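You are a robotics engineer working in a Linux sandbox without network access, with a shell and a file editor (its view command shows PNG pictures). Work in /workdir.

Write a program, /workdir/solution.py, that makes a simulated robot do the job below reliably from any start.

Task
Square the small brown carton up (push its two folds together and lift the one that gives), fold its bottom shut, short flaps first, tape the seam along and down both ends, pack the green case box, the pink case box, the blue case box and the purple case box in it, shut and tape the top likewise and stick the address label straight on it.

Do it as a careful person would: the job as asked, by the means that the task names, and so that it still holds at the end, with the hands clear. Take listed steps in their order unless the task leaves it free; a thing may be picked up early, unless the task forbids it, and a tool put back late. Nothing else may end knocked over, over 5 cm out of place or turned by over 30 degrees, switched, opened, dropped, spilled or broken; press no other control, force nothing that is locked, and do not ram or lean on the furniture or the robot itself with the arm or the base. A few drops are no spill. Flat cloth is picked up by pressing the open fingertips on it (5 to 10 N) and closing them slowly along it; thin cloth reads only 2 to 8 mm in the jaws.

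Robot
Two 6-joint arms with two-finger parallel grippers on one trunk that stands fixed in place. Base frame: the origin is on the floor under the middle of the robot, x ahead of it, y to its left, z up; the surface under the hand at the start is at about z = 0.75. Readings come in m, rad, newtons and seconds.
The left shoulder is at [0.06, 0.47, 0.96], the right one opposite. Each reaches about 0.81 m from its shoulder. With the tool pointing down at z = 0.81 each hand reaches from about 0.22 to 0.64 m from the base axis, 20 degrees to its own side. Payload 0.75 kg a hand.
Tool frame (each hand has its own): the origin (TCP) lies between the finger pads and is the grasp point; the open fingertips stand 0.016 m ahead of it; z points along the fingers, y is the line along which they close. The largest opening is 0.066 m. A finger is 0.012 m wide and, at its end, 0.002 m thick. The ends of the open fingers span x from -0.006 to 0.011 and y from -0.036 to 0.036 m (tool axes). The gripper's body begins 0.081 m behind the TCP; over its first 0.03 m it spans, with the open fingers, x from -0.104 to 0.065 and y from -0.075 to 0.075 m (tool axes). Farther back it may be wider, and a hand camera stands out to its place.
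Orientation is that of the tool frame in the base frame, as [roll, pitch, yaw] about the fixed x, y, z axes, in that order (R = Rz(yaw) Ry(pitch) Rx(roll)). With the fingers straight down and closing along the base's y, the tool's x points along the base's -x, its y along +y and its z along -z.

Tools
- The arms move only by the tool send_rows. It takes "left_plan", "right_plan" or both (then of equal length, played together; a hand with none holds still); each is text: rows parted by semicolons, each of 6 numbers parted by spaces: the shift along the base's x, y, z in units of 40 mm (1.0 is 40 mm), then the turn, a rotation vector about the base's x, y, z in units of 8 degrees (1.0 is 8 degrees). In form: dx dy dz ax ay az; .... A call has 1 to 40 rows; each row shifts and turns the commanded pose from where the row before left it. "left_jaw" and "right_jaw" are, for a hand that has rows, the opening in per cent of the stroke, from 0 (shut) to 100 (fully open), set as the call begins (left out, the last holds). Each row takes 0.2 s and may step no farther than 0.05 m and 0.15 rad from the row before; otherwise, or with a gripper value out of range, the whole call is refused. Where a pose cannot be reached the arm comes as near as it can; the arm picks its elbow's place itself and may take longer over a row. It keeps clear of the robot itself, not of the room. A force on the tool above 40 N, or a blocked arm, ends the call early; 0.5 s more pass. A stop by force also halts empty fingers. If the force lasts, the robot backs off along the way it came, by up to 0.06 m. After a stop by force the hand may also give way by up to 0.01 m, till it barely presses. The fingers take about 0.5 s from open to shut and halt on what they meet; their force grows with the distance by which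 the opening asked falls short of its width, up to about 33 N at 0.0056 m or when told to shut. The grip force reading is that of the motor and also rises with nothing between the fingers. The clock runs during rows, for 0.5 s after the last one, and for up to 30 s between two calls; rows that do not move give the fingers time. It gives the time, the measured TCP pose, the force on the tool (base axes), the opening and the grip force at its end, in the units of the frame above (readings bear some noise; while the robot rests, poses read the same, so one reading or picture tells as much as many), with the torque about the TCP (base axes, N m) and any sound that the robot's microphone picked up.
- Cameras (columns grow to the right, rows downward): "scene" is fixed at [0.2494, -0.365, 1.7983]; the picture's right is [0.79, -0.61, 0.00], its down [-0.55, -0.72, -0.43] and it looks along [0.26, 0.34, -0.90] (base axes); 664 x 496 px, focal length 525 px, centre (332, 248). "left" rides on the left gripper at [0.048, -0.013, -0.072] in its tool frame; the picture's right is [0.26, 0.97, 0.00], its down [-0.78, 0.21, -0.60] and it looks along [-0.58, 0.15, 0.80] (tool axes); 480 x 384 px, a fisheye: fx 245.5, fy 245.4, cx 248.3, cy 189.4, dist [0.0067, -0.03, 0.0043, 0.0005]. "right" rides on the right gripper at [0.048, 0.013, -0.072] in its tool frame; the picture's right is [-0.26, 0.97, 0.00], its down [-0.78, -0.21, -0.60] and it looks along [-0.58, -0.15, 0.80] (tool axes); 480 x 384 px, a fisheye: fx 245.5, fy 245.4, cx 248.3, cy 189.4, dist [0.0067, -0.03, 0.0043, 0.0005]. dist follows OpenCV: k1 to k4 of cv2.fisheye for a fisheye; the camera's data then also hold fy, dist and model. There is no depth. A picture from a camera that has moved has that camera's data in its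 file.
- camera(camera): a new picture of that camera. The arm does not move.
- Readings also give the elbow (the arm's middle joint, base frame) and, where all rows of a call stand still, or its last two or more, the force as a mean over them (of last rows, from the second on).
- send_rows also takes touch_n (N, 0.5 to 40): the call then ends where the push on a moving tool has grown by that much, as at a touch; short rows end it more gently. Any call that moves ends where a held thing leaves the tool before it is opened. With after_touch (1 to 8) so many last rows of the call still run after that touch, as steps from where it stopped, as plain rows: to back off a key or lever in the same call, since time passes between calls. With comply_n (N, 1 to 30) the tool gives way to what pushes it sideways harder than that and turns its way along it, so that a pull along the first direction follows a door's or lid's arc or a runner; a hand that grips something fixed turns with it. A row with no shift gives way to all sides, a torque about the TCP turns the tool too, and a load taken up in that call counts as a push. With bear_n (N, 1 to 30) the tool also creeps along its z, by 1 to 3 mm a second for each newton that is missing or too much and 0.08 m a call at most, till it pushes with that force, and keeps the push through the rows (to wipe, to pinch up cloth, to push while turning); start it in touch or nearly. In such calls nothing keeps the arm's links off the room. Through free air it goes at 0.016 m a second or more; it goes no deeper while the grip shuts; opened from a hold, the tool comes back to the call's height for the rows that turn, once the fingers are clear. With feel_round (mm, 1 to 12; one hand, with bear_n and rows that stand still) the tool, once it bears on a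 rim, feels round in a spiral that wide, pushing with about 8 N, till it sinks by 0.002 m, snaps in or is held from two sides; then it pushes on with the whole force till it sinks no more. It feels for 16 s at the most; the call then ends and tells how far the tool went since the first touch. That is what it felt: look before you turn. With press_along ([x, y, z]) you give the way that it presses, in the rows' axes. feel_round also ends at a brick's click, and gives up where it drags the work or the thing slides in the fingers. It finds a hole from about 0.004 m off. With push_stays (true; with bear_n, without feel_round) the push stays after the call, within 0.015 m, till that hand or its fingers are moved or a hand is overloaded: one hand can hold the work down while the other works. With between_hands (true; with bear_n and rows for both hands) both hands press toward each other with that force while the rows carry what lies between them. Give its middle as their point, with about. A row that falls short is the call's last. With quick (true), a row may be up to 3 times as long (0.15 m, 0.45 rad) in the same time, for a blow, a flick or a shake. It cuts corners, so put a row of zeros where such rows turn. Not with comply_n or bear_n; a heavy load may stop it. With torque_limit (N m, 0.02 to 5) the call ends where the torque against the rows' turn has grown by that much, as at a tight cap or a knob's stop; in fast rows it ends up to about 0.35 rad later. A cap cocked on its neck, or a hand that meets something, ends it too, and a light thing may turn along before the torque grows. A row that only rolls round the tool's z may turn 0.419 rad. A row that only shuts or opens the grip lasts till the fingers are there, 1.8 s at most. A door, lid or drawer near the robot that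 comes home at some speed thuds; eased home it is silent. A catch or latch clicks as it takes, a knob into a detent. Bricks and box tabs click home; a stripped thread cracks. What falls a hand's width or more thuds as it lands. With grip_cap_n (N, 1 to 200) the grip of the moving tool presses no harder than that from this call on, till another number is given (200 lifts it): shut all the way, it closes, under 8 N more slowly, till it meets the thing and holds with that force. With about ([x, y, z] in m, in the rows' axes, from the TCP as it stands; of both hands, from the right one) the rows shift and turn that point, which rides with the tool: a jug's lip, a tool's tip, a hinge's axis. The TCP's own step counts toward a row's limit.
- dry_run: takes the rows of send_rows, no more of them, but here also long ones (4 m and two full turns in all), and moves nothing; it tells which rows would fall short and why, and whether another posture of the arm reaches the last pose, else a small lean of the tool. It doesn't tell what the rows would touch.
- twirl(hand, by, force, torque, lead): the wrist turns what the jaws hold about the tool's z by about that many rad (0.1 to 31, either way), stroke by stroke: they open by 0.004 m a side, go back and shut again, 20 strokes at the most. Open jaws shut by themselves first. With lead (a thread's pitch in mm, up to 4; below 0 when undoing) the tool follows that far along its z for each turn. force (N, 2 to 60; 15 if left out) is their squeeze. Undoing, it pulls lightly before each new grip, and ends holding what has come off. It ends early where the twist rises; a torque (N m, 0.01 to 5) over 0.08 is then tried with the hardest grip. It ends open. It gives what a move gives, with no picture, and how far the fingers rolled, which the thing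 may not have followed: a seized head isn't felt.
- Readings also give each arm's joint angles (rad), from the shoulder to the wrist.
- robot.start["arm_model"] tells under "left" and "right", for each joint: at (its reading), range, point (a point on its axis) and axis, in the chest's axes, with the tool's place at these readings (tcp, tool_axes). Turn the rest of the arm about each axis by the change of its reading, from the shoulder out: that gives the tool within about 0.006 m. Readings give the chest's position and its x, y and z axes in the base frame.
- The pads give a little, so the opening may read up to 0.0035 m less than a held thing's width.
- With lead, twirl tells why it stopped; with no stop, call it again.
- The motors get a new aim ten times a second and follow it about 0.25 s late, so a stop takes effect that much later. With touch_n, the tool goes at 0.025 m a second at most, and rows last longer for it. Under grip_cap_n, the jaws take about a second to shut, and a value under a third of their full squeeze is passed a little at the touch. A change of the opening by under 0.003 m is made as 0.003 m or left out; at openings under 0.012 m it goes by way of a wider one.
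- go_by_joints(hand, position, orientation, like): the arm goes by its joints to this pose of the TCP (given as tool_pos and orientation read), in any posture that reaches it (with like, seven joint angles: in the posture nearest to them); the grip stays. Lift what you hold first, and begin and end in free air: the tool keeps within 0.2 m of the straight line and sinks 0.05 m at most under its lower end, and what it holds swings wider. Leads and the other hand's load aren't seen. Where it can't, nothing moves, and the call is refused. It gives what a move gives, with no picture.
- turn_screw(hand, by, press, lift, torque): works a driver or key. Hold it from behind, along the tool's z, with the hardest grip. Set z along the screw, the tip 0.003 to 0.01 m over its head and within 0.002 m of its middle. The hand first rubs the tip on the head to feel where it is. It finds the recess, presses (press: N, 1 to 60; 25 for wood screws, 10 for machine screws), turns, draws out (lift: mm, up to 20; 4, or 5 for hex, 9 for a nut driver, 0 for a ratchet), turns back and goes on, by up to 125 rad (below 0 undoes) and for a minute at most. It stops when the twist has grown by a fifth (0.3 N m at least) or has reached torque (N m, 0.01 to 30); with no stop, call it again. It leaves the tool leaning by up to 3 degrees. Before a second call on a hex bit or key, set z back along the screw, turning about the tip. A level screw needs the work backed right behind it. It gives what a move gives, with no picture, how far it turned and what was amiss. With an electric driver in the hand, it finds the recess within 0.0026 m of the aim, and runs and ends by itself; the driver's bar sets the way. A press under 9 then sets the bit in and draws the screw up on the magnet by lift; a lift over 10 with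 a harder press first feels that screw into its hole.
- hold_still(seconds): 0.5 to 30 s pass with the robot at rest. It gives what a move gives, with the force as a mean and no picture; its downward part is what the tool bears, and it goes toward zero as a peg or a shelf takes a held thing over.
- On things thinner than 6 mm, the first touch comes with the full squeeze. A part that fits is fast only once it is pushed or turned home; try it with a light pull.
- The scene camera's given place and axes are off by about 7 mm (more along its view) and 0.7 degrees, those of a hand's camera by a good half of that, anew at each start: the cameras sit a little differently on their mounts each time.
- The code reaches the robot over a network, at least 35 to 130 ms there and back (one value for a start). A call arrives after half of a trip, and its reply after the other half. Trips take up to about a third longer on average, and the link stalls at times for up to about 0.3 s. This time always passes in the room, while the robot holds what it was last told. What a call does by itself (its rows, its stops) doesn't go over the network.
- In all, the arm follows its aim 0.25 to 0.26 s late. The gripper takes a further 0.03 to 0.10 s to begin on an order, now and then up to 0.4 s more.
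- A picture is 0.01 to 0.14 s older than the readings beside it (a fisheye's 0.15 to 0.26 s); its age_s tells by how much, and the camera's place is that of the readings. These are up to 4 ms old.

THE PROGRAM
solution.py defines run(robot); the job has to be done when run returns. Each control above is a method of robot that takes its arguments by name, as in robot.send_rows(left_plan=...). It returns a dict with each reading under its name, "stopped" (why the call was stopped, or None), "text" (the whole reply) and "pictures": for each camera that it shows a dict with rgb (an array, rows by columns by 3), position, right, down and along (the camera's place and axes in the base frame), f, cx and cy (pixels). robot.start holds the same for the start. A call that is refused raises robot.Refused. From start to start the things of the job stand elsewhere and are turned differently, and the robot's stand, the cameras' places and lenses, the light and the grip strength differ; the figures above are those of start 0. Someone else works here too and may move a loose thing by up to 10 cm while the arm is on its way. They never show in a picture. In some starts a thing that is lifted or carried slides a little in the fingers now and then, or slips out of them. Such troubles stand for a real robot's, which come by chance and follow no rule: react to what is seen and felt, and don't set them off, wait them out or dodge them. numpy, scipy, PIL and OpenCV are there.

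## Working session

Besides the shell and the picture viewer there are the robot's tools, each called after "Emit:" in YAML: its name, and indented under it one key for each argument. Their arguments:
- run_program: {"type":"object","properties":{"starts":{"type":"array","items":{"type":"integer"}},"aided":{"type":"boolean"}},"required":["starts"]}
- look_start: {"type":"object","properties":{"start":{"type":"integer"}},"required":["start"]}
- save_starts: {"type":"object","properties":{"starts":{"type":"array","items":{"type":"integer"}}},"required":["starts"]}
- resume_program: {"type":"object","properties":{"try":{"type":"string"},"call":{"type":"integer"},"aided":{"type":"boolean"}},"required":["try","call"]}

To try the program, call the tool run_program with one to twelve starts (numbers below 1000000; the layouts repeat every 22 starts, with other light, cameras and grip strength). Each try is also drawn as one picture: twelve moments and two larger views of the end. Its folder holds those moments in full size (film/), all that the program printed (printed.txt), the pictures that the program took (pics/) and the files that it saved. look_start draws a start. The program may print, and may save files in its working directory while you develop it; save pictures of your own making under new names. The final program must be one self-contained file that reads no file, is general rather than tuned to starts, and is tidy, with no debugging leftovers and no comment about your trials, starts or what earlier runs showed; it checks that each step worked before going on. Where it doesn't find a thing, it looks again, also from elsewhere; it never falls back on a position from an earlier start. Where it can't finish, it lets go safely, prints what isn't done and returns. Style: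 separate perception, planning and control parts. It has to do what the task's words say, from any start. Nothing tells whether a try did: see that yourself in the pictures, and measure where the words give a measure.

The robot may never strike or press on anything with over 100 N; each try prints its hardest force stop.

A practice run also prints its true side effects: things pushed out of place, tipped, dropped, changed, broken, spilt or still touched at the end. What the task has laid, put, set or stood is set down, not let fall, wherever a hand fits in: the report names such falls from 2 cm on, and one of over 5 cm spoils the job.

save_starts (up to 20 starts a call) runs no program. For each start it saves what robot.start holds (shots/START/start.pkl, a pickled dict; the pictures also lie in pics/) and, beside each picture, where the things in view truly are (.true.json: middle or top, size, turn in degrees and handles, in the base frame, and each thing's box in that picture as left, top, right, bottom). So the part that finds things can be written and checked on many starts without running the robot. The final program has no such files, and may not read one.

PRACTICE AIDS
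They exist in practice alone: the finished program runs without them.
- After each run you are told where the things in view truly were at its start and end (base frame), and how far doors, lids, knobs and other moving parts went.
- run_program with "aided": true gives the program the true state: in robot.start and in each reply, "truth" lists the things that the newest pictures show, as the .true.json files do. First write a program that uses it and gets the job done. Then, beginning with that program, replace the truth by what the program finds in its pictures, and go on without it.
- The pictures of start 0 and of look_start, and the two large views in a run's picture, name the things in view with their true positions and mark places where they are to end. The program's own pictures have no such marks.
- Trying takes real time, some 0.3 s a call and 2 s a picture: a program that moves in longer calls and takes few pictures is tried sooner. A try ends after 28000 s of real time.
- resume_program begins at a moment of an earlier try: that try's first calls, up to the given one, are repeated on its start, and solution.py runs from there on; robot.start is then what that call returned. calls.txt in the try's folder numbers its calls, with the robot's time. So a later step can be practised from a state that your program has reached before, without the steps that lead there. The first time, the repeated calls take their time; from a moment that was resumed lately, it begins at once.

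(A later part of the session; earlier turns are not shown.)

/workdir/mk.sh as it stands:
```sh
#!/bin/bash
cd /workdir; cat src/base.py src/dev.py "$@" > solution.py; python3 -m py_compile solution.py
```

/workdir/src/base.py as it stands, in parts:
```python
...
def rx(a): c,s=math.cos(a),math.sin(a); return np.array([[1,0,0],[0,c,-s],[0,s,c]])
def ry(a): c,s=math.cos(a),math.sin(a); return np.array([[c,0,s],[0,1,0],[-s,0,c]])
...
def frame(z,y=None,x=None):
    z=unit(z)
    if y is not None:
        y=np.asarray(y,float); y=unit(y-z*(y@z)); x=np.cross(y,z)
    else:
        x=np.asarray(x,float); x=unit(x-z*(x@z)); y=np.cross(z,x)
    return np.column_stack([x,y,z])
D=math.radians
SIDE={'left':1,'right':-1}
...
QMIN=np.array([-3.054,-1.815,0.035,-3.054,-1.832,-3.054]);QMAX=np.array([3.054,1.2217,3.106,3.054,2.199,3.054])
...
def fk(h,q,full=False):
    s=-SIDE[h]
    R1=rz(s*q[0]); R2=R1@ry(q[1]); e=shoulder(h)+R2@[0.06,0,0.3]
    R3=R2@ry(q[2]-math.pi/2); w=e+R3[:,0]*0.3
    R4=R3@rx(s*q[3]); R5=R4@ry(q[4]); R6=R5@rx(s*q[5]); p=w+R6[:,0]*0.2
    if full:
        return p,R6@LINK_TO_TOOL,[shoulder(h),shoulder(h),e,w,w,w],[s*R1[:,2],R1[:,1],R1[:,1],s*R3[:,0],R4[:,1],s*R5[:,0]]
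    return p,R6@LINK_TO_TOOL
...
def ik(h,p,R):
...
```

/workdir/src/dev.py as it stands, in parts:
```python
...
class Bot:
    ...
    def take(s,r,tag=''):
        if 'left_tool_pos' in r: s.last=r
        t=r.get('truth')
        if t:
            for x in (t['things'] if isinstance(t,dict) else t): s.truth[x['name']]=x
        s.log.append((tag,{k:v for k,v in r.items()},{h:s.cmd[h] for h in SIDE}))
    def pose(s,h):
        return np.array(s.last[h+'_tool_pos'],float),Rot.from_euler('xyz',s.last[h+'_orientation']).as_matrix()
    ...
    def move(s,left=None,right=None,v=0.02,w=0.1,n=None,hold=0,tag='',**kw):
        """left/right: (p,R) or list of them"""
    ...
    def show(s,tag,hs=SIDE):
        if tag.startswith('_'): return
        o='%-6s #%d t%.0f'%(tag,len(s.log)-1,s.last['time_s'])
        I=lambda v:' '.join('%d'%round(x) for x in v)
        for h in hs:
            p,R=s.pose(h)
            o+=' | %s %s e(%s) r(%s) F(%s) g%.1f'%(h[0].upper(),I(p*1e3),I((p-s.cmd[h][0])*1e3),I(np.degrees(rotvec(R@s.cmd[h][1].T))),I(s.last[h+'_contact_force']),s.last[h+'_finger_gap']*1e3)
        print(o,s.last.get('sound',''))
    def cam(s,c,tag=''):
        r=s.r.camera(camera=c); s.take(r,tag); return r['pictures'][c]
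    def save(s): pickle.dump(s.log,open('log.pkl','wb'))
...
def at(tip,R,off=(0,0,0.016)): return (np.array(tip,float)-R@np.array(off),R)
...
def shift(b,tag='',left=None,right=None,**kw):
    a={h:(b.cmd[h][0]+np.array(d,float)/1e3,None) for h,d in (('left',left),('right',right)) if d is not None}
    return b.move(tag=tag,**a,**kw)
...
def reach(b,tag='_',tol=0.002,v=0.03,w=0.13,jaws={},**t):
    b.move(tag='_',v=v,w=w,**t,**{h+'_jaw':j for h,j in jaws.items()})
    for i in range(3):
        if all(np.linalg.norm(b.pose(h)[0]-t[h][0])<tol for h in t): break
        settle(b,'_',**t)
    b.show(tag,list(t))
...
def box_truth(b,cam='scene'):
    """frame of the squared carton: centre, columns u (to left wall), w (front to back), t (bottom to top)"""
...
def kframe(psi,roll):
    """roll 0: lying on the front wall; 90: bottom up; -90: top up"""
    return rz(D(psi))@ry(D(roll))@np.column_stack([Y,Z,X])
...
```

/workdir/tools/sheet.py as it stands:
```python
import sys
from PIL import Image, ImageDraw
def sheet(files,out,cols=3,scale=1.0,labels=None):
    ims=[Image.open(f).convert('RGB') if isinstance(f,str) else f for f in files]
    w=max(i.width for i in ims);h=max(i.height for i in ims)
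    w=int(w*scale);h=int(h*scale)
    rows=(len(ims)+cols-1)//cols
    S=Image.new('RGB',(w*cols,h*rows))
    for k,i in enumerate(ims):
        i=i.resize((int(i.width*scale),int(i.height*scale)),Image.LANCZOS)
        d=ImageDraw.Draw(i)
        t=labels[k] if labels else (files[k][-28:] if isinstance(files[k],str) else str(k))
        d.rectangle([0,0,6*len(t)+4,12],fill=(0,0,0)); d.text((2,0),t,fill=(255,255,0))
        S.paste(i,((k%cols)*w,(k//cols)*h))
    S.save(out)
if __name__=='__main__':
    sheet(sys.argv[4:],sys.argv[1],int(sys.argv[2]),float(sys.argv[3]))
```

View /workdir/start0/pics/000_scene.png

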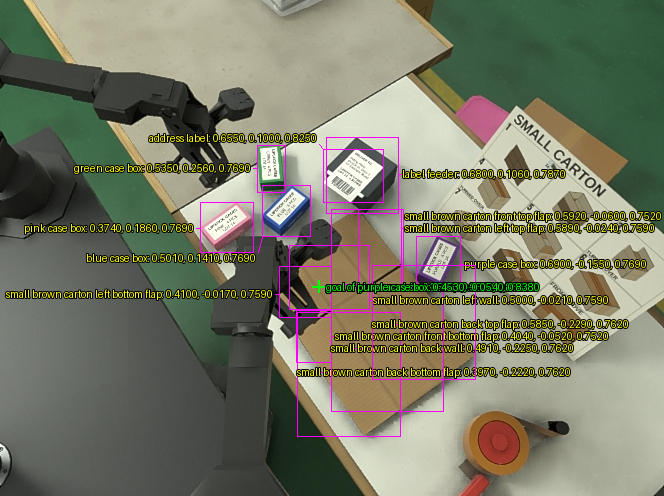

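```bash
cd /workdir && ls runs/020_start1 runs/020_start1/* && cat runs/020_start1/printed.txt && cat tools/T.py tools/pics.py && python3 -c "
import json
t=json.load(open('shots/1/pics/000_scene.true.json')) if __import__('os').path.exists('shots/1/pics/000_scene.true.json') else None
print(json.dumps(t)[:6000])"; ls shots/1 shots/1/*
```

```text
runs/020_start1/calls.txt
runs/020_start1/film.png
runs/020_start1/log.pkl
runs/020_start1/printed.txt
runs/020_start1/solution.py

runs/020_start1:
calls.txt
film
film.png
log.pkl
pics
printed.txt
solution.py

runs/020_start1/film:
00_24s.png
01_30s.png
02_44s.png
03_50s.png
04_55s.png
05_57s.png
06_71s.png
07_72s.png
08_79s.png
09_81s.png
10_84s.png
11_84s.png

runs/020_start1/pics:
060_scene.json
060_scene.png
062_scene.json
062_scene.png
072_scene.json
072_scene.png
074_scene.json
074_scene.png
076_scene.json
076_scene.png
078_scene.json
078_scene.png
080_scene.json
080_scene.png
083_scene.json
083_scene.png
084_left.json
084_left.png
085_right.json
085_right.png
   K [ 488 -184  839] psi -0 t [ 1.   -0.01  0.  ] th [89.6] bb0 bt0 fb0 ft0 lb0 rb0 rt0
{'left': 1, 'right': 1} {'left': [-1, -1], 'right': [np.float64(0.04404280143640249), -1]}
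  STOP stopped in row 1 (right hand): the force on the tool passed its limit at 40 N (the readings are from after the stop); the commanded pose is now the measured one
pre    #7 t69 | L 490 -14 861 e(1 0 2) r(0 -1 0) F(12 -9 -2) g65.9 | R 491 -354 873 e(4 -1 15) r(1 -1 0) F(-2 -1 16) g65.5 
touch  #8 t71 | L 487 -42 865 e(-1 2 7) r(0 -1 0) F(-10 9 4) g65.9 | R 493 -330 870 e(5 -7 12) r(0 -3 -1) F(4 -5 11) g65.5 
press  #9 t72 | L 480 -51 866 e(1 1 5) r(0 0 0) F(-3 3 3) g65.9 | R 488 -318 866 e(3 -2 7) r(0 -2 0) F(3 -1 2) g65.5 
   K [ 488 -183  839] psi -0 t [ 1.   -0.01  0.  ] th [89.8] bb0 bt0 lb0 lt0 rb0 rt0
roll   #11 t75 | L 454 -40 947 e(2 1 -13) r(1 0 0) F(9 -7 -5) g65.9 | R 503 -303 942 e(0 -2 -16) r(0 2 -1) F(-3 0 -6) g65.5 
   K [ 486 -172  839] psi -1 t [ 1.   -0.01 -0.  ] th [91.3] bb0 bt0 lb0 lt0 rb0 rt0
roll   #13 t79 | L 398 -29 936 e(20 -3 -1) r(9 -16 -8) F(10 -5 -5) g65.9 | R 529 -257 940 e(-2 -15 6) r(9 -10 -5) F(-17 -2 2) g65.5 
   K [ 487 -175  839] psi -1 t [ 1.   -0.01  0.  ] th [89.6] bb0 bt0 ft0 lb0 lt0 rb0 rt0
roll   #15 t81 | L 397 -31 913 e(19 -5 19) r(8 -17 -8) F(7 1 4) g65.9 | R 530 -254 940 e(-1 -11 50) r(10 -10 -5) F(-13 -1 32) g65.2 
   K [ 487 -172  839] psi -1 t [ 1.   -0.01  0.  ] th [91.1] bb0 bt0 ft0 lb0 lt0 rb0 rt0
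down   #17 t82 | L 396 -31 905 e(18 -5 17) r(8 -17 -8) F(6 2 4) g65.9 | R 530 -253 940 e(-1 -11 56) r(10 -10 -5) F(-16 -1 35) g65.2 
   K [ 487 -172  839] psi -1 t [ 1.   -0.01 -0.  ] th [91.4] bb0 bt0 fb0 lb0 lt0 rb0 rt0
  STOP stopped in row 2 (right hand): the force on the tool passed its limit at 40 N (the readings are from after the stop); the commanded pose is now the measured one
out    #20 t84 | L 379 -8 895 e(2 -4 -8) r(1 0 0) F(7 -6 -6) g65.9 | R 545 -275 943 e(-4 1 3) r(0 -1 0) F(-19 1 1) g65.5 
   K [ 487 -174  839] psi -1 t [ 1.   -0.01  0.  ] th [89.7] bb0 bt0 ft0 lb0 lt0 rb0 rt0
import sys,json,pickle,glob,os
sys.path.insert(0,'/workdir/tools')
for f in ['base','cam']: exec(open(f'/workdir/src/{f}.py').read())
from PIL import Image
from sheet import sheet
np.set_printoptions(precision=4,suppress=True,linewidth=170)
def loadpic(path):
    d=json.load(open(path[:-4]+'.json')); d['rgb']=np.asarray(Image.open(path).convert('RGB')); return d
def truth(s):
    T={}
    for k in (s%22,s%22+22,s):
      for c in ['scene','left','right']:
        f=f'/workdir/shots/{k}/pics/000_{c}.true.json'
        if os.path.exists(f):
          for t in json.load(open(f))['things']: T[t['name']]=t
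    return T
def draw(v,segs,img=None,scale=2,col=(255,0,0)):
    if img is None: img=cv2.resize(v.rgb,None,fx=scale,fy=scale,interpolation=cv2.INTER_CUBIC)
    for a,b in segs:
        P=np.linspace(a,b,12)
        if (((P-v.t)@v.R)[:,2]<0.005).any(): continue
        uv=(v.project(P)+0.5)*scale-0.5
        cv2.polylines(img,[np.round(uv*8).astype(np.int32)],False,col,1,cv2.LINE_AA,3)
    return img
def boxsegs(c,size,yaw,top=True):
    R=rz(D(yaw)); h=np.array(size)/2
    P=[np.array(c)+R@(h*[a,b,1]) for a,b in [(1,1),(1,-1),(-1,-1),(-1,1)]]
    return [(P[i],P[(i+1)%4]) for i in range(4)]
def rectify(v,origin,ex,ey,xr,yr,res=0.0005,grid=0.01):
    xs=np.arange(xr[0],xr[1],res); ys=np.arange(yr[1],yr[0],-res)
    X,Y=np.meshgrid(xs,ys); P=np.array(origin)+X[...,None]*np.array(ex)+Y[...,None]*np.array(ey)
    uv=v.project(P).astype(np.float32); im=cv2.remap(v.rgb,uv[...,0],uv[...,1],cv2.INTER_CUBIC)
    if grid:
        o=im.copy()
        for x in np.arange(math.ceil(xr[0]/grid)*grid,xr[1],grid):
            i=int(round((x-xr[0])/res)); big=round(x/grid)%5==0; cv2.line(o,(i,0),(i,len(ys)),(0,0,255) if big else (0,255,255),1)
            if big: cv2.putText(im,'%d'%round(x*1e3),(i+2,24),0,0.4,(0,0,255));cv2.putText(o,'%d'%round(x*1e3),(i+2,24),0,0.4,(0,0,255))
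        for y in np.arange(math.ceil(yr[0]/grid)*grid,yr[1],grid):
            j=int(round((yr[1]-y)/res)); big=round(y/grid)%5==0; cv2.line(o,(0,j),(len(xs),j),(0,0,255) if big else (0,255,255),1)
            if big: cv2.putText(im,'%d'%round(y*1e3),(2,j-2),0,0.4,(0,0,255));cv2.putText(o,'%d'%round(y*1e3),(2,j-2),0,0.4,(0,0,255))
        im=cv2.addWeighted(im,0.75,o,0.25,0)
    return im
import sys,glob
sys.path.insert(0,'/workdir/tools')
from sheet import sheet
# pics.py run cols scale filter [slice]
fs=sorted(glob.glob('/workdir/runs/%s*/pics/*%s.png'%(sys.argv[1],sys.argv[4] if len(sys.argv)>4 else '')))
fs=[f for f in fs if '/000_' not in f]
if len(sys.argv)>5: fs=eval('fs[%s]'%sys.argv[5]) if ':' in sys.argv[5] else [fs[int(i)] for i in sys.argv[5].split(',')]
from PIL import Image
ims=[Image.open(f).convert('RGB') for f in fs]
if any(i.width>500 for i in ims): ims=[i if i.width>500 else i.resize((620,496),Image.BICUBIC) for i in ims]
sheet(ims,'/workdir/view/a.png',int(sys.argv[2]),float(sys.argv[3]),[f.split('/')[-1][:-4] for f in fs])
{"time_s": 0.0, "things": [{"name": "green case box", "centre": [0.346, 0.102, 0.769], "size": [0.1, 0.054, 0.038], "yaw": -41.0, "tilt": 0, "foot_top_z": [0.75, 0.788], "box": [226, 263, 281, 303]}, {"name": "small brown carton inside", "top": [0.435, -0.085, 0.838], "size": [0.228, 0.158], "yaw": -90.0}, {"name": "pink case box", "centre": [0.376, 0.24, 0.769], "size": [0.1, 0.054, 0.038], "yaw": 170.0, "tilt": 0, "foot_top_z": [0.75, 0.788], "box": [190, 209, 236, 262]}, {"name": "blue case box", "centre": [0.487, 0.139, 0.769], "size": [0.1, 0.054, 0.038], "yaw": 90.0, "tilt": 0, "foot_top_z": [0.75, 0.788], "box": [251, 194, 305, 243]}, {"name": "purple case box", "centre": [0.692, -0.273, 0.769], "size": [0.1, 0.054, 0.038],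 "yaw": -83.0, "tilt": 0, "foot_top_z": [0.75, 0.788], "box": [466, 222, 525, 268]}, {"name": "address label", "centre": [0.625, 0.16, 0.825], "size": [0.076, 0.114, 0.0], "yaw": -90.0, "tilt": 0, "foot_top_z": [0.824, 0.826], "box": [274, 122, 336, 184]}, {"name": "small brown carton back bottom flap", "centre": [0.386, -0.255, 0.762], "handles": [[0.351, -0.294, 0.762]], "moves": "turns", "axis": [0.0, -1.0, 0.0], "pivot": [0.429, -0.255, 0.762], "now": 0.0, "shut_open": [90.0, 0.0], "box": [350, 325, 471, 416]}, {"name": "small brown carton front bottom flap", "centre": [0.386, -0.085, 0.752], "handles": [[0.351, -0.046, 0.752]], "moves": "turns", "axis": [0.0, 1.0, 0.0], "pivot": [0.429, -0.085, 0.752], "now": 0.0, "shut_open": [90.0, 0.0], "box": [282, 303, 356, 349]}, {"name": "small brown carton back wall", "centre": [0.48, -0.255, 0.762], "moves": "turns", "axis": [-1.0, 0.0, 0.0], "pivot": [0.48, -0.375, 0.76], "now": 178.0, "shut_open": [90.0, 0.0], "box": [378, 272, 498, 380]}, {"name": "small brown carton left bottom flap", "centre": [0.39, -0.05, 0.759], "handles": [[0.355, -0.077, 0.76]], "moves": "turns", "axis": [0.0, -1.0, 0.03], "pivot": [0.433, -0.05, 0.759], "now": 0.0, "shut_open": [90.0, 0.0], "box": [283, 268, 360, 346]}, {"name": "small brown carton left wall", "centre": [0.48, -0.05, 0.759], "moves": "turns", "axis": [-1.0, 0.0, 0.0], "pivot": [0.48, -0.135, 0.76], "now": 2.0, "shut_open": [90.0, 0.0], "box": [305, 231, 397, 303]}, {"name": "small brown carton back top flap", "centre": [0.574, -0.255, 0.762], "handles": [[0.609, -0.255, 0.762]], "moves": "turns", "axis": [0.0, 1.0, 0.0], "pivot": [0.531, -0.255, 0.762], "now": 0.0, "shut_open": [90.0, 0.0], "box": [400, 240, 518, 336]}, {"name": "small brown carton front top flap", "centre": [0.574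, -0.085, 0.752], "handles": [[0.609, -0.085, 0.752]], "moves": "turns", "axis": [0.0, -1.0, 0.0], "pivot": [0.531, -0.085, 0.752], "now": 0.0, "shut_open": [90.0, 0.0], "box": [353, 199, 420, 273]}, {"name": "small brown carton left top flap", "centre": [0.57, -0.05, 0.759], "handles": [[0.605, -0.05, 0.759]], "moves": "turns", "axis": [0.0, 1.0, -0.03], "pivot": [0.527, -0.05, 0.759], "now": 0.0, "shut_open": [90.0, 0.0], "box": [331, 200, 417, 273]}, {"name": "red tape gun", "centre": [0.499, -0.503, 0.779], "size": [0.307, 0.125, 0.058], "yaw": 5.0, "tilt": 0, "foot_top_z": [0.75, 0.808], "handles": [[0.407, -0.528, 0.779]], "box": [518, 329, 614, 467]}, {"name": "label feeder", "centre": [0.651, 0.16, 0.787], "size": [0.12, 0.118, 0.075], "yaw": -90.0, "tilt": 0, "foot_top_z": [0.75, 0.825], "box": [275, 107, 351, 188]}]}
shots/1/start.pkl

shots/1:
pics
start.pkl

shots/1/pics:
000_left.json
000_left.png
000_left.true.json
000_right.json
000_right.png
000_right.true.json
000_scene.json
000_scene.png
000_scene.true.json
```

View /workdir/runs/020_start1/film.png

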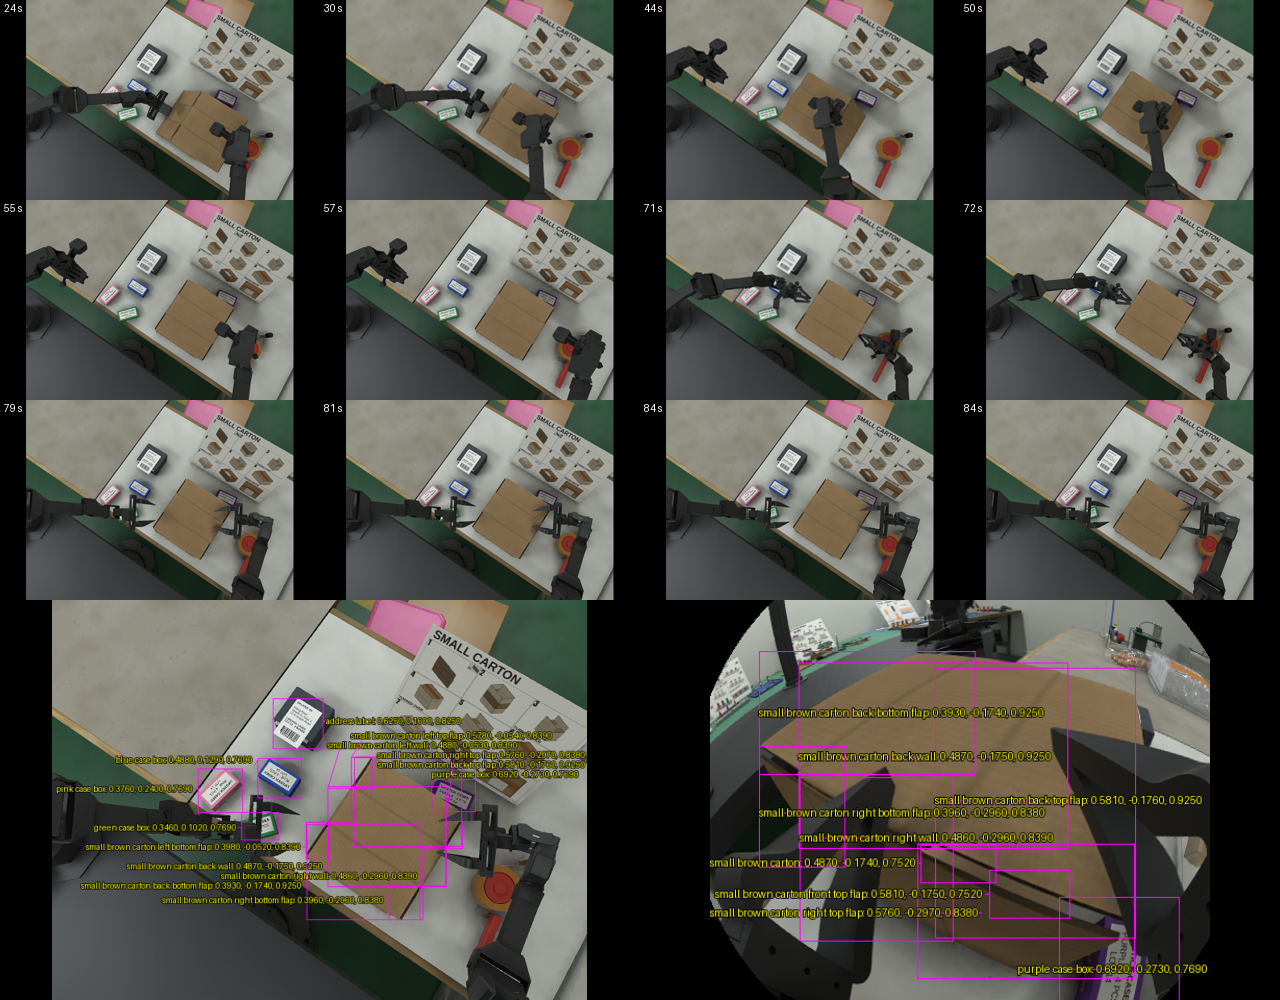

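```bash
cd /workdir && cat >> src/dev.py <<'EOF'
# hand outline in tool axes (for clearance checks)
HULL=np.array([(x,y,z) for x in (-.025,.025) for y in (-.075,.075) for z in (-.07,-.10)]+[(.065,y,z) for y in (-.025,.025) for z in (-.07,-.095)]+[(-.11,y,z) for y in (-.03,.03) for z in (-.10,-.145)]+[(x,y,-.2) for x in (-.03,.03) for y in (-.03,.03)])
def lowest(pose): return (pose[0]+HULL@pose[1].T)[:,2].min()
def chains(h,path):
    """joint paths that follow the poses, each with its margin"""
    out=[]
    for q in ik(h,*path[0]):
        Q=[q]
        for p in path[1:]:
            S=ik(h,*p)
            if not S: Q=None; break
            n=min(S,key=lambda s:np.abs(s-Q[-1]).sum())
            if np.abs(n-Q[-1]).max()>1.0: Q=None; break
            Q.append(n)
        if Q is not None:
            Q=np.array(Q); out.append((min((Q-QMIN).min(),(QMAX-Q).min(),np.abs(Q[:,4]).min()),Q))
    return sorted(out,key=lambda t:-t[0])
def best(h,path):
    c=chains(h,path); return c[0] if c else (-1,None)
def clasp2(h,c,K,gap,gam,tilt,off=(0,0)):
    u=K[:,0]*SIDE[h]; y=K[:,1]*math.cos(D(gam))+K[:,2]*math.sin(D(gam)); R=frame(-u,y=y)@ry(D(tilt))
    return at(c+u*(0.1235+gap)+K[:,1]*off[0]+K[:,2]*off[1],R,(0.004*np.sign(tilt)*0,0,0.016))
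def goq(b,h,q,tag='_'):
    p,R=fk(h,q)
    r=b.r.go_by_joints(hand=h,position=list(map(float,p)),orientation=list(map(float,Rot.from_matrix(R).as_euler('xyz'))),like=list(map(float,np.insert(q,2,0))))
    b.cmd[h]=(p,R); b.take(r,tag)
    if r['stopped']: print('  STOP',r['stopped']); b.cmd[h]=b.pose(h)
    b.show(tag,[h])
def travelq(b,tag='_',jaws={},**t):
    Q={h:[min(ik(h,*b.cmd[h]) or [b.q(h)],key=lambda s:np.abs(s-b.q(h)).sum())]+(list(q) if isinstance(q,list) else [q]) for h,q in t.items()}
    K=max(len(q) for q in Q.values()); P={h:[] for h in t}
    for k in range(1,K):
        e={h:(Q[h][min(k-1,len(Q[h])-1)],Q[h][min(k,len(Q[h])-1)]) for h in t}
        n=max(2,max(math.ceil(max(np.abs(c-a).max()/0.12,np.linalg.norm(fk(h,c)[0]-fk(h,a)[0])/0.03)) for h,(a,c) in e.items()))
        for h,(a,c) in e.items(): P[h]+=[fk(h,a+(c-a)*i/n) for i in range(1,n+1)]
    b.move(tag=tag,v=0.045,w=0.145,**P,**{h+'_jaw':j for h,j in jaws.items()})
EOF
cat > /tmp/a.py <<'EOF'
exec(open('/workdir/src/base.py').read()); exec(open('/workdir/src/dev.py').read())
c=np.array([.488,-.183,.839])
for c1,psi in (([0.44,-0.15,0.886],35),([0.44,-0.10,0.886],20),([0.43,-0.05,0.886],0)):
  c1=np.array(c1)
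  def way(f):
    e=np.clip((f-0.15)/0.7,0,1); z=np.interp(f,[0,0.15,0.35,0.85,1],[c[2],c[2]+0.05,0.94,0.93,c1[2]])
    p=c+(c1-c)*e; p[2]=z
    return p,kframe(psi*e,90*e),e
  F=np.linspace(0,1,21)
  print(c1,psi)
  for h in SIDE:
    res=[]
    for gam in range(0,360,15):
      for t0 in (-35,-20,0,20,35):
        for t1 in (-35,-20,0,20,35):
          path=[clasp2(h,*way(f)[:2],0,gam,t0+(t1-t0)*way(f)[2],(0.015,0)) for f in F]
          lo=min(map(lowest,path))
          if lo<0.818: continue
          m,Q=best(h,path)
          if m>0: res.append((round(m,2),gam,t0,t1,round(lo,3),np.degrees(Q[0]).astype(int)[3:],np.degrees(Q[-1]).astype(int)[3:]))
    res.sort(key=lambda r:-r[0])
    for r in res[:4]: print(' ',h,*r)
    for r in [r for r in res if r[5][1]>0][:2]: print('  +',h,*r)
EOF
python3 /tmp/a.py
```

```text
[ 0.44  -0.15   0.886] 35
  left 0.4 60 35 20 0.824 [  91   23 -140] [ 149   47 -100]
  left 0.4 60 35 35 0.835 [  91   23 -140] [116  45 -75]
  left 0.4 240 -35 -35 0.819 [91 23 39] [116  45 104]
  left 0.4 240 -35 -20 0.819 [91 23 39] [149  47  79]
  + left 0.4 60 35 20 0.824 [  91   23 -140] [ 149   47 -100]
  + left 0.4 60 35 35 0.835 [  91   23 -140] [116  45 -75]
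  right 0.34 105 -35 35 0.821 [56 77 68] [ 84  83 147]
  right 0.34 285 35 -35 0.821 [  56   77 -111] [ 84  83 -32]
  right 0.32 300 35 -35 0.835 [ 54  87 -95] [ 76  80 -13]
  right 0.27 315 35 -35 0.821 [ 54  97 -81] [67 80  5]
  + right 0.34 105 -35 35 0.821 [56 77 68] [ 84  83 147]
  + right 0.34 285 35 -35 0.821 [  56   77 -111] [ 84  83 -32]
[ 0.44  -0.1    0.886] 20
  left 0.4 60 35 20 0.824 [  91   23 -140] [114  60 -84]
  left 0.4 60 35 35 0.835 [  91   23 -140] [ 91  63 -64]
  left 0.4 240 -35 -35 0.819 [91 23 39] [ 91  63 115]
  left 0.4 240 -35 -20 0.819 [91 23 39] [114  60  95]
  + left 0.4 60 35 20 0.824 [  91   23 -140] [114  60 -84]
  + left 0.4 60 35 35 0.835 [  91   23 -140] [ 91  63 -64]
  right 0.47 105 -35 35 0.821 [56 77 68] [103  71 134]
  right 0.47 285 35 -35 0.821 [  56   77 -111] [103  71 -45]
  right 0.42 300 35 -35 0.835 [ 54  87 -95] [ 94  65 -23]
  right 0.38 300 35 -20 0.824 [ 54  87 -95] [ 85  80 -18]
  + right 0.47 105 -35 35 0.821 [56 77 68] [103  71 134]
  + right 0.47 285 35 -35 0.821 [  56   77 -111] [103  71 -45]
[ 0.43  -0.05   0.886] 0
  left 0.39 60 35 20 0.824 [  91   23 -140] [ 86  79 -68]
  left 0.39 240 -35 -20 0.819 [91 23 39] [ 86  79 111]
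  left 0.31 45 35 20 0.821 [-50 -20  -9] [-94 -73  97]
  left 0.31 45 35 35 0.821 [-50 -20  -9] [-111  -79  112]
  + left 0.39 60 35 20 0.824 [  91   23 -140] [ 86  79 -68]
  + left 0.39 240 -35 -20 0.819 [91 23 39] [ 86  79 111]
  right 0.52 105 -35 35 0.821 [56 77 68] [145  64 113]
  right 0.52 285 35 -35 0.821 [  56   77 -111] [145  64 -66]
  right 0.47 60 -35 -20 0.819 [83 56  7] [ 79  86 105]
  right 0.47 120 -35 35 0.819 [54 87 84] [135  52 134]
  + right 0.52 105 -35 35 0.821 [56 77 68] [145  64 113]
  + right 0.52 285 35 -35 0.821 [  56   77 -111] [145  64 -66]
```

```bash
cd /workdir && cat > exp/e12.py <<'EOF'
def run(robot):
    b=Bot(robot)
    b.move(right=(b.cmd['right'][0]+[0,-0.05,0.08],None),tag='_')
    c,K=box_truth(b); c1=np.array([0.44,-0.15,0.886]); psi=35
    def way(f):
        e=np.clip((f-0.15)/0.7,0,1); z=np.interp(f,[0,0.15,0.35,0.85,1],[c[2],c[2]+0.06,0.955,0.935,c1[2]])
        p=c+(c1-c)*e; p[2]=z
        return p,kframe(psi*e,90*e),e
    G={'left':(60,35,35),'right':(285,35,-35)}; off=(0.012,0)
    def hold(f,gap=0):
        p,Kf,e=way(f); return {h:clasp2(h,p,Kf,gap,G[h][0],G[h][1]+(G[h][2]-G[h][1])*e,off) for h in SIDE}
    F=np.linspace(0,1,21); pre=hold(0,0.025)
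    q={h:best(h,[(pre[h][0]+Z*z,pre[h][1]) for z in (0,0.03,0.06,0.09)])[1] for h in SIDE}
    travelq(b,jaws={'left':100,'right':100},**{h:q[h][-1] for h in SIDE})
    reach(b,'pre',**pre); print([np.degrees(b.q(h)).astype(int) for h in SIDE])
    b.move(tag='touch',v=0.008,**hold(0,0)); box_truth(b)
    r=b.move(tag='press',n=8,left=(None,None),right=(None,None),bear_n=5,between_hands=True); print(r['text'][:400]); box_truth(b); b.cam('left'); b.cam('right')
    for Fs in (F[1:8],F[8:18],F[18:]):
        H=[hold(f) for f in Fs]; b.move(tag='roll',v=0.012,w=0.08,bear_n=5,between_hands=True,**{h:[x[h] for x in H] for h in SIDE}); box_truth(b)
    shift(b,'down',[0,0,-6],[0,0,-6],n=3); box_truth(b)
    K=kframe(psi,90); shift(b,'_',K[:,0]*25,-K[:,0]*25,n=6); shift(b,'out',K[:,0]*30,-K[:,0]*30,n=3); box_truth(b); b.cam('left'); b.cam('right')
    b.save()
EOF
./mk.sh exp/e12.py
```

```text
(no output)
```

Emit:
resume_program:
  try: "019_start1"
  call: 48
  aided: true

```text
start 1: the program ran to its end; ended at 83 s after 25 calls; force stops 0; side effects: order carton back bottom is still touched; order carton back top is still touched; order carton right top is still touched; picture: runs/021_start1/film.png
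truly, at the start (base frame, m): green case box middle [0.346, 0.102, 0.769], turned -41.0 degrees; small brown carton inside top [0.435, -0.085, 0.838], turned -90.0 degrees; pink case box middle [0.376, 0.24, 0.769], turned 170.0 degrees; blue case box middle [0.487, 0.139, 0.769], turned 90.0 degrees; purple case box middle [0.692, -0.273, 0.769], turned -83.0 degrees; address label middle [0.625, 0.16, 0.825], turned -90.0 degrees; small brown carton back bottom flap middle [0.386, -0.255, 0.762], turned to 0.0 degrees (shut 90.0, open 0.0); small brown carton front bottom flap middle [0.386, -0.085, 0.752], turned to 0.0 degrees (shut 90.0, open 0.0); small brown carton back wall middle [0.48, -0.255, 0.762], turned to 178.0 degrees (shut 90.0, open 0.0); small brown carton left bottom flap middle [0.39, -0.05, 0.759], turned to 0.0 degrees (shut 90.0, open 0.0); small brown carton left wall middle [0.48, -0.05, 0.759], turned to 2.0 degrees (shut 90.0, open 0.0); small brown carton back top flap middle [0.574, -0.255, 0.762], turned to 0.0 degrees (shut 90.0, open 0.0); small brown carton front top flap middle [0.574, -0.085, 0.752], turned to 0.0 degrees (shut 90.0, open 0.0); small brown carton left top flap middle [0.57, -0.05, 0.759], turned to 0.0 degrees (shut 90.0, open 0.0); red tape gun middle [0.499, -0.503, 0.779], turned 5.0 degrees; label feeder middle [0.651, 0.16, 0.787], turned -90.0 degrees
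truly, at the end (base frame, m): green case box middle [0.346, 0.102, 0.769], turned -41.0 degrees; small brown carton inside top [0.376, -0.26, 0.838], turned -99.0 degrees; pink case box middle [0.376, 0.24, 0.769], turned 170.0 degrees; blue case box middle [0.487, 0.139, 0.769], turned 90.0 degrees; purple case box middle [0.692, -0.273, 0.769], turned -83.0 degrees; address label middle [0.625, 0.16, 0.825], turned -90.0 degrees; small brown carton back top flap middle [0.532, -0.163, 0.874], turned to 2.1 degrees (shut 90.0, open 0.0); small brown carton back bottom flap middle [0.347, -0.133, 0.873], turned to 3.7 degrees (shut 90.0, open 0.0); small brown carton back wall middle [0.439, -0.148, 0.875], turned to 45.0 degrees (shut 90.0, open 0.0); small brown carton left bottom flap middle [0.36, -0.073, 0.812], turned to -1.1 degrees (shut 90.0, open 0.0); small brown carton left wall middle [0.449, -0.088, 0.812], turned to 135.0 degrees (shut 90.0, open 0.0); small brown carton left top flap middle [0.538, -0.102, 0.812], turned to -1.3 degrees (shut 90.0, open 0.0); small brown carton right top flap middle [0.499, -0.341, 0.814], turned to 2.1 degrees (shut 90.0, open 0.0); small brown carton right wall middle [0.41, -0.327, 0.815], turned to 135.0 degrees (shut 90.0, open 0.0); small brown carton right bottom flap middle [0.321, -0.313, 0.815], turned to 0.0 degrees (shut 90.0, open 0.0); small brown carton front bottom flap middle [0.327, -0.252, 0.752], turned to 0.2 degrees (shut 90.0, open 0.0)
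truly, parts that move: small brown carton back bottom flap turns from 90 (shut) to 0 (open) degrees: 0 at the start, 0 to 3.7 on the way, 3.7 at the end; small brown carton front bottom flap turns from 90 (shut) to 0 (open) degrees: 0 at the start, 0 to 0.2 on the way, 0.2 at the end; small brown carton back wall turns from 90 (shut) to 0 (open) degrees: 178 at the start, 45 to 178 on the way, 45 at the end; small brown carton left bottom flap turns from 90 (shut) to 0 (open) degrees: 0 at the start, -1.1 to 0 on the way, -1.1 at the end; small brown carton left wall turns from 90 (shut) to 0 (open) degrees: 2 at the start, 2 to 135 on the way, 135 at the end; small brown carton back top flap turns from 90 (shut) to 0 (open) degrees: 0 at the start, 0 to 6.7 on the way, 2.1 at the end; small brown carton front top flap turns from 90 (shut) to 0 (open) degrees: 0 at the start, 0 to 0 on the way, 0 at the end; small brown carton left top flap turns from 90 (shut) to 0 (open) degrees: 0 at the start, -3.1 to 0 on the way, -1.3 at the end
   K [ 488 -184  838] psi -0 t [ 1. -0. -0.] th [89.6] bb0 bt0 fb0 lb0 rb0 rt0
pre    #6 t65 | L 482 -22 857 e(0 0 -1) r(0 1 -1) F(1 0 2) g65.9 | R 490 -346 858 e(-1 1 16) r(0 0 -3) F(-10 1 2) g65.5 
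[array([  41,   43,   82,   97,   24, -148]), array([  -4,   37,   91,   54,   79, -112])]
touch  #7 t66 | L 480 -42 852 e(-3 5 -6) r(0 1 0) F(-8 8 3) g65.9 | R 490 -323 862 e(0 -2 3) r(0 1 -2) F(11 -2 -4) g65.5 
   K [ 488 -183  838] psi -0 t [ 1. -0. -0.] th [89.7] bb0 bt0 fb0 lb0 lt0 rb0 rt0
press  #9 t68 | L 486 -53 850 e(3 -6 -9) r(1 1 0) F(-8 13 3) g65.9 | R 490 -311 861 e(0 9 2) r(0 1 -2) F(11 -4 -3) g65.5 
time_s: 68.5
left_tool_pos: [0.4858, -0.0528, 0.8498]
left_orientation: [2.389, 0.785, 0.972]
left_contact_force: [-8.0, 13.1, 3.4]
left_mean force: [-7.92, 10.48, 3.42]
left_moment: [-0.04, 0.1, -0.26]
left_finger_gap: 0.0659
left_finger_force: 0.0
left_joint angles: [0.771, 0.848, 0.0, 1.29, 1.503, 0.403, -2.356]
left_elbow: [0.2491, 0.2861, 1.1139]
right_tool_pos: [0.4902, -0.3111, 0.8609]
righ
   K [ 487 -179  837] psi -0 t [ 1. -0.  0.] th [102.2] bb0 bt0 fb0 ft0 lb0 lt0 rb0 rt0
roll   #13 t72 | L 458 -76 942 e(3 -37 -33) r(2 2 0) F(-2 3 -5) g65.9 | R 504 -271 980 e(-2 39 11) r(-2 1 -3) F(-12 0 0) g65.5 
   K [ 482 -224  839] psi 6 t [ 1.   0.1 -0. ] th [89.7] bb0 bt0 fb0 lb0 lt0 rb0 rt0
roll   #15 t77 | L 406 -102 938 e(28 -76 -1) r(0 0 1) F(4 -5 2) g65.9 | R 499 -183 936 e(-22 77 -2) r(-3 3 0) F(12 1 -4) g65.5 
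   K [ 429 -202  811] psi -11 t [ 0.98 -0.19  0.  ] th [133.3] bb0 bt1 lb0 lt0 rb0 rt1
roll   #17 t79 | L 415 -113 924 e(37 -86 34) r(-3 0 1) F(-13 16 22) g63.4 | R 498 -181 932 e(-23 80 43) r(-1 0 -2) F(-4 -10 28) g65.5 
   K [ 428 -205  814] psi -8 t [ 0.98 -0.16 -0.07] th [135.0] bb0 bt6 fb0 lb0 lt-3 rt1
down   #19 t80 | L 415 -113 925 e(37 -87 40) r(-3 0 1) F(-11 17 23) g63.0 | R 499 -181 932 e(-22 80 50) r(-1 0 -2) F(-9 -11 33) g65.5 
   K [ 428 -205  814] psi -8 t [ 0.98 -0.16 -0.07] th [135.0] bb0 bt6 fb0 lb0 lt-3 rt1
out    #22 t83 | L 389 -75 923 e(42 -93 39) r(-4 -2 0) F(12 -13 18) g63.0 | R 510 -193 932 e(-43 112 50) r(0 1 2) F(-20 12 30) g65.5 
   K [ 431 -199  809] psi -9 t [ 0.99 -0.16  0.  ] th [135.0] bb3 bt2 lb-1 lt-1 rb0 rt2
```

```bash
cd /workdir && ls runs/021_start1/pics/*.png | tr '\n' ' ' && python3 tools/pics.py 021 3 0.8 '' 1:7
```

```text
runs/021_start1/pics/061_scene.png runs/021_start1/pics/063_scene.png runs/021_start1/pics/070_scene.png runs/021_start1/pics/072_scene.png runs/021_start1/pics/073_left.png runs/021_start1/pics/074_right.png runs/021_start1/pics/076_scene.png runs/021_start1/pics/078_scene.png runs/021_start1/pics/080_scene.png runs/021_start1/pics/082_scene.png runs/021_start1/pics/085_scene.png runs/021_start1/pics/086_left.png runs/021_start1/pics/087_right.png 
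```

View /workdir/view/a.png

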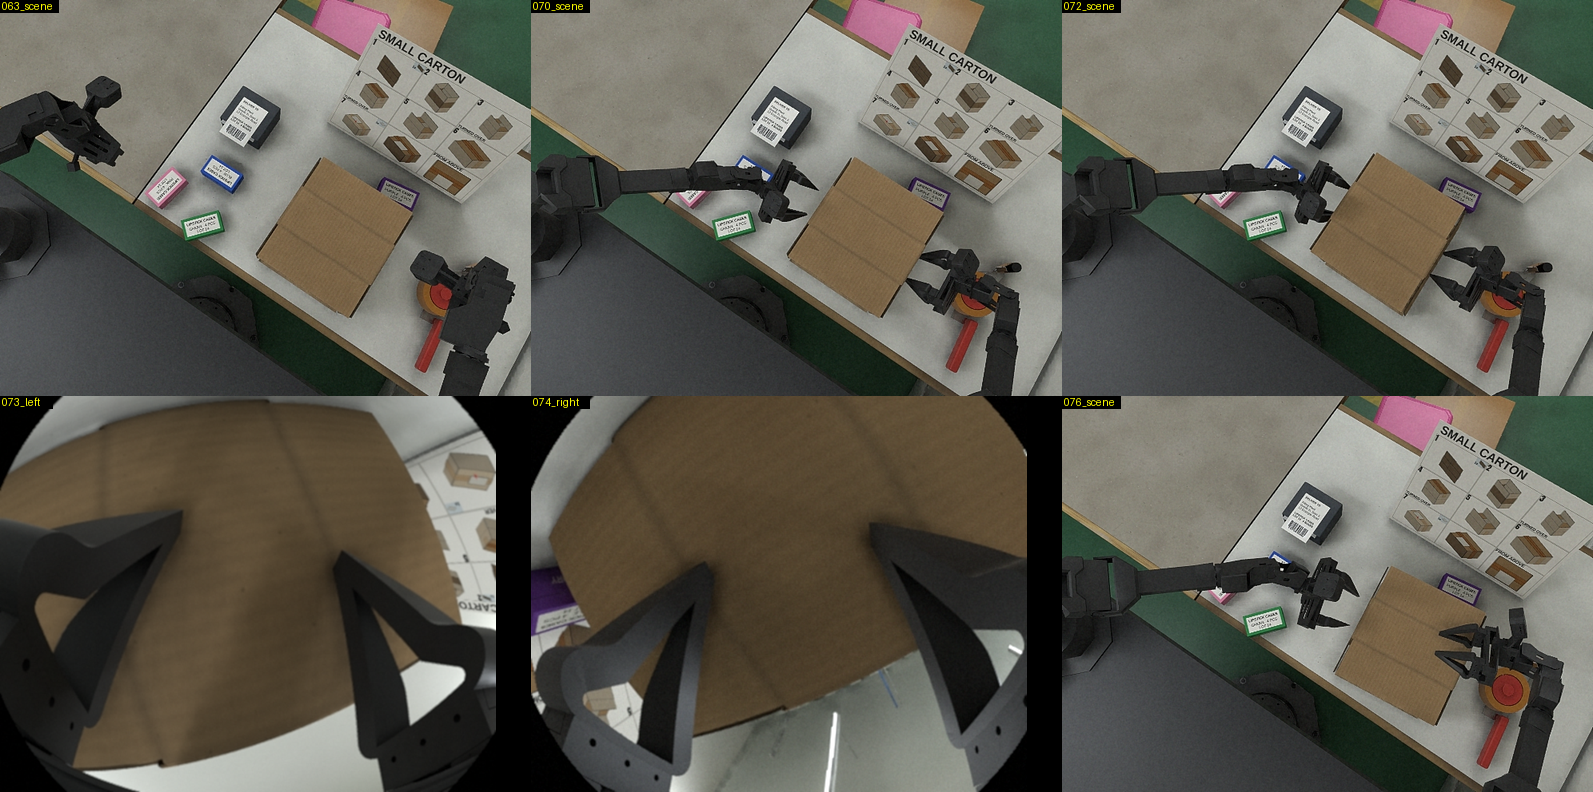

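```bash
cd /workdir
cat > exp/e13.py <<'EOF'
def run(robot):
    b=Bot(robot)
    b.move(right=(b.cmd['right'][0]+[0,-0.05,0.08],None),tag='_')
    c,K=box_truth(b); c1=np.array([0.44,-0.15,0.886]); psi=35
    PIN=np.array([0,.087,-.105]); FOOT=np.array([0,-.087,.1355])
    def hand(p,Kf,sg,extra=0): return (p,frame(Kf[:,2],y=sg*Kf[:,1])@rx(D(extra)*sg))
    K1=kframe(psi,90); foot1=c1+K1@FOOT
    def path(sg):
        p0=c+K@PIN; P=[]
        Kh=kframe(psi,52); ph=foot1+Kh@(PIN-FOOT)+Z*0.015
        for f in np.linspace(0,1,9): P.append(hand(p0+(ph-p0)*[f,f,min(1,f*1.2)],kframe(psi*f,52*f),sg,12*(1-f)))
        for r in np.linspace(52,90,7): Kf=kframe(psi,r); P.append(hand(foot1+Kf@(PIN-FOOT)-Z*0.004,Kf,sg))
        return P
    print([(sg,best('right',path(sg))[0],path(sg)[0][1][:,2]) for sg in (1,-1)])
    sg=max((1,-1),key=lambda s:best('right',path(s))[0]); P=path(sg); Q=best('right',P)[1]; print(np.degrees(Q[[0,8,-1]]).astype(int))
    pre=(P[0][0]-K[:,2]*0.065,P[0][1]); up=(pre[0]+Z*0.1,pre[1])
    travelq(b,jaws={'right':70},right=best('right',[P[0],pre,up])[1][-1])
    reach(b,'pre',right=pre); b.cam('right'); reach(b,'in',right=P[0])
    b.move(right=(None,None),n=7,right_jaw=0,grip_cap_n=10,tag='grip'); box_truth(b)
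    b.move(right=P[1:5],v=0.012,w=0.06,tag='lift'); box_truth(b)
    b.move(right=P[5:9],v=0.012,w=0.06,tag='hang'); box_truth(b)
    b.move(right=P[9:13],v=0.012,w=0.06,tag='arc'); box_truth(b)
    b.move(right=P[13:],v=0.012,w=0.06,tag='stand'); box_truth(b)
    b.move(right=(None,None),n=4,right_jaw=50,tag='open'); shift(b,'out',None,[0,0,60],n=4); box_truth(b); b.cam('right')
    b.save()
EOF
./mk.sh exp/e13.py; python3 - <<'EOF'
exec(open('/workdir/src/base.py').read()); exec(open('/workdir/src/dev.py').read())
K=kframe(0,0)
for sg in (1,-1): print((frame(K[:,2],y=sg*K[:,1])@rx(D(12)*sg))[:,2])
EOF
```

```text
[ 0.9781  0.     -0.2079]
[ 0.9781  0.     -0.2079]
```

Emit:
resume_program:
  try: "019_start1"
  call: 48
  aided: true

```text
start 1: the program crashed; ended at 57 s after 2 calls; force stops 0; side effects: none; picture: runs/022_start1/film.png
truly, at the start (base frame, m): green case box middle [0.346, 0.102, 0.769], turned -41.0 degrees; small brown carton inside top [0.435, -0.085, 0.838], turned -90.0 degrees; pink case box middle [0.376, 0.24, 0.769], turned 170.0 degrees; blue case box middle [0.487, 0.139, 0.769], turned 90.0 degrees; purple case box middle [0.692, -0.273, 0.769], turned -83.0 degrees; address label middle [0.625, 0.16, 0.825], turned -90.0 degrees; small brown carton back bottom flap middle [0.386, -0.255, 0.762], turned to 0.0 degrees (shut 90.0, open 0.0); small brown carton front bottom flap middle [0.386, -0.085, 0.752], turned to 0.0 degrees (shut 90.0, open 0.0); small brown carton back wall middle [0.48, -0.255, 0.762], turned to 178.0 degrees (shut 90.0, open 0.0); small brown carton left bottom flap middle [0.39, -0.05, 0.759], turned to 0.0 degrees (shut 90.0, open 0.0); small brown carton left wall middle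 [0.48, -0.05, 0.759], turned to 2.0 degrees (shut 90.0, open 0.0); small brown carton back top flap middle [0.574, -0.255, 0.762], turned to 0.0 degrees (shut 90.0, open 0.0); small brown carton front top flap middle [0.574, -0.085, 0.752], turned to 0.0 degrees (shut 90.0, open 0.0); small brown carton left top flap middle [0.57, -0.05, 0.759], turned to 0.0 degrees (shut 90.0, open 0.0); red tape gun middle [0.499, -0.503, 0.779], turned 5.0 degrees; label feeder middle [0.651, 0.16, 0.787], turned -90.0 degrees
truly, at the end (base frame, m): green case box middle [0.346, 0.102, 0.769], turned -41.0 degrees; pink case box middle [0.376, 0.24, 0.769], turned 170.0 degrees; blue case box middle [0.487, 0.139, 0.769], turned 90.0 degrees; purple case box middle [0.692, -0.273, 0.769], turned -83.0 degrees; address label middle [0.625, 0.16, 0.825], turned -90.0 degrees; small brown carton right wall middle [0.487, -0.305, 0.839], turned to 89.6 degrees (shut 90.0, open 0.0); small brown carton right bottom flap middle [0.398, -0.305, 0.838], turned to 0.0 degrees (shut 90.0, open 0.0); small brown carton right top flap middle [0.577, -0.306, 0.838], turned to -0.0 degrees (shut 90.0, open 0.0); red tape gun middle [0.499, -0.503, 0.779], turned 5.0 degrees; small brown carton back wall middle [0.488, -0.184, 0.925], turned to 90.4 degrees (shut 90.0, open 0.0); small brown carton back bottom flap middle [0.394, -0.184, 0.925], turned to 0.0 degrees (shut 90.0, open 0.0); small brown carton back top flap middle [0.582, -0.184, 0.925], turned to 0.0 degrees (shut 90.0, open 0.0); small brown carton front bottom flap middle [0.394, -0.183, 0.752], turned to 0.0 degrees (shut 90.0, open 0.0); small brown carton left bottom flap middle [0.398, -0.061, 0.839], turned to 0.0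 degrees (shut 90.0, open 0.0); label feeder middle [0.651, 0.16, 0.787], turned -90.0 degrees; small brown carton left wall middle [0.488, -0.062, 0.839], turned to 89.6 degrees (shut 90.0, open 0.0)
truly, parts that move: small brown carton back bottom flap turns from 90 (shut) to 0 (open) degrees: 0 at the start, 0 to 0 on the way, 0 at the end; small brown carton front bottom flap turns from 90 (shut) to 0 (open) degrees: 0 at the start, 0 to 0 on the way, 0 at the end; small brown carton back wall turns from 90 (shut) to 0 (open) degrees: 178 at the start, 90.4 to 178 on the way, 90.4 at the end; small brown carton left bottom flap turns from 90 (shut) to 0 (open) degrees: 0 at the start, 0 to 0 on the way, 0 at the end; small brown carton left wall turns from 90 (shut) to 0 (open) degrees: 2 at the start, 2 to 89.6 on the way, 89.6 at the end; small brown carton back top flap turns from 90 (shut) to 0 (open) degrees: 0 at the start, 0 to 0 on the way, 0 at the end; small brown carton front top flap turns from 90 (shut) to 0 (open) degrees: 0 at the start, 0 to 0 on the way, 0 at the end; small brown carton left top flap turns from 90 (shut) to 0 (open) degrees: 0 at the start, 0 to 0 on the way, 0 at the end
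   K [ 488 -184  838] psi -0 t [ 1. -0. -0.] th [89.6] bb0 bt0 fb0 lb0 rb0 rt0
[(1, -1, array([ 0.9781,  0.    , -0.2079])), (-1, -1, array([ 0.9781,  0.    , -0.2079]))]
Traceback (most recent call last):
  File "solution.py", line 261, in run
    sg=max((1,-1),key=lambda s:best('right',path(s))[0]); P=path(sg); Q=best('right',P)[1]; print(np.degrees(Q[[0,8,-1]]).astype(int))
                                                                                                             ~^^^^^^^^^^
TypeError: 'NoneType' object is not subscriptable
```

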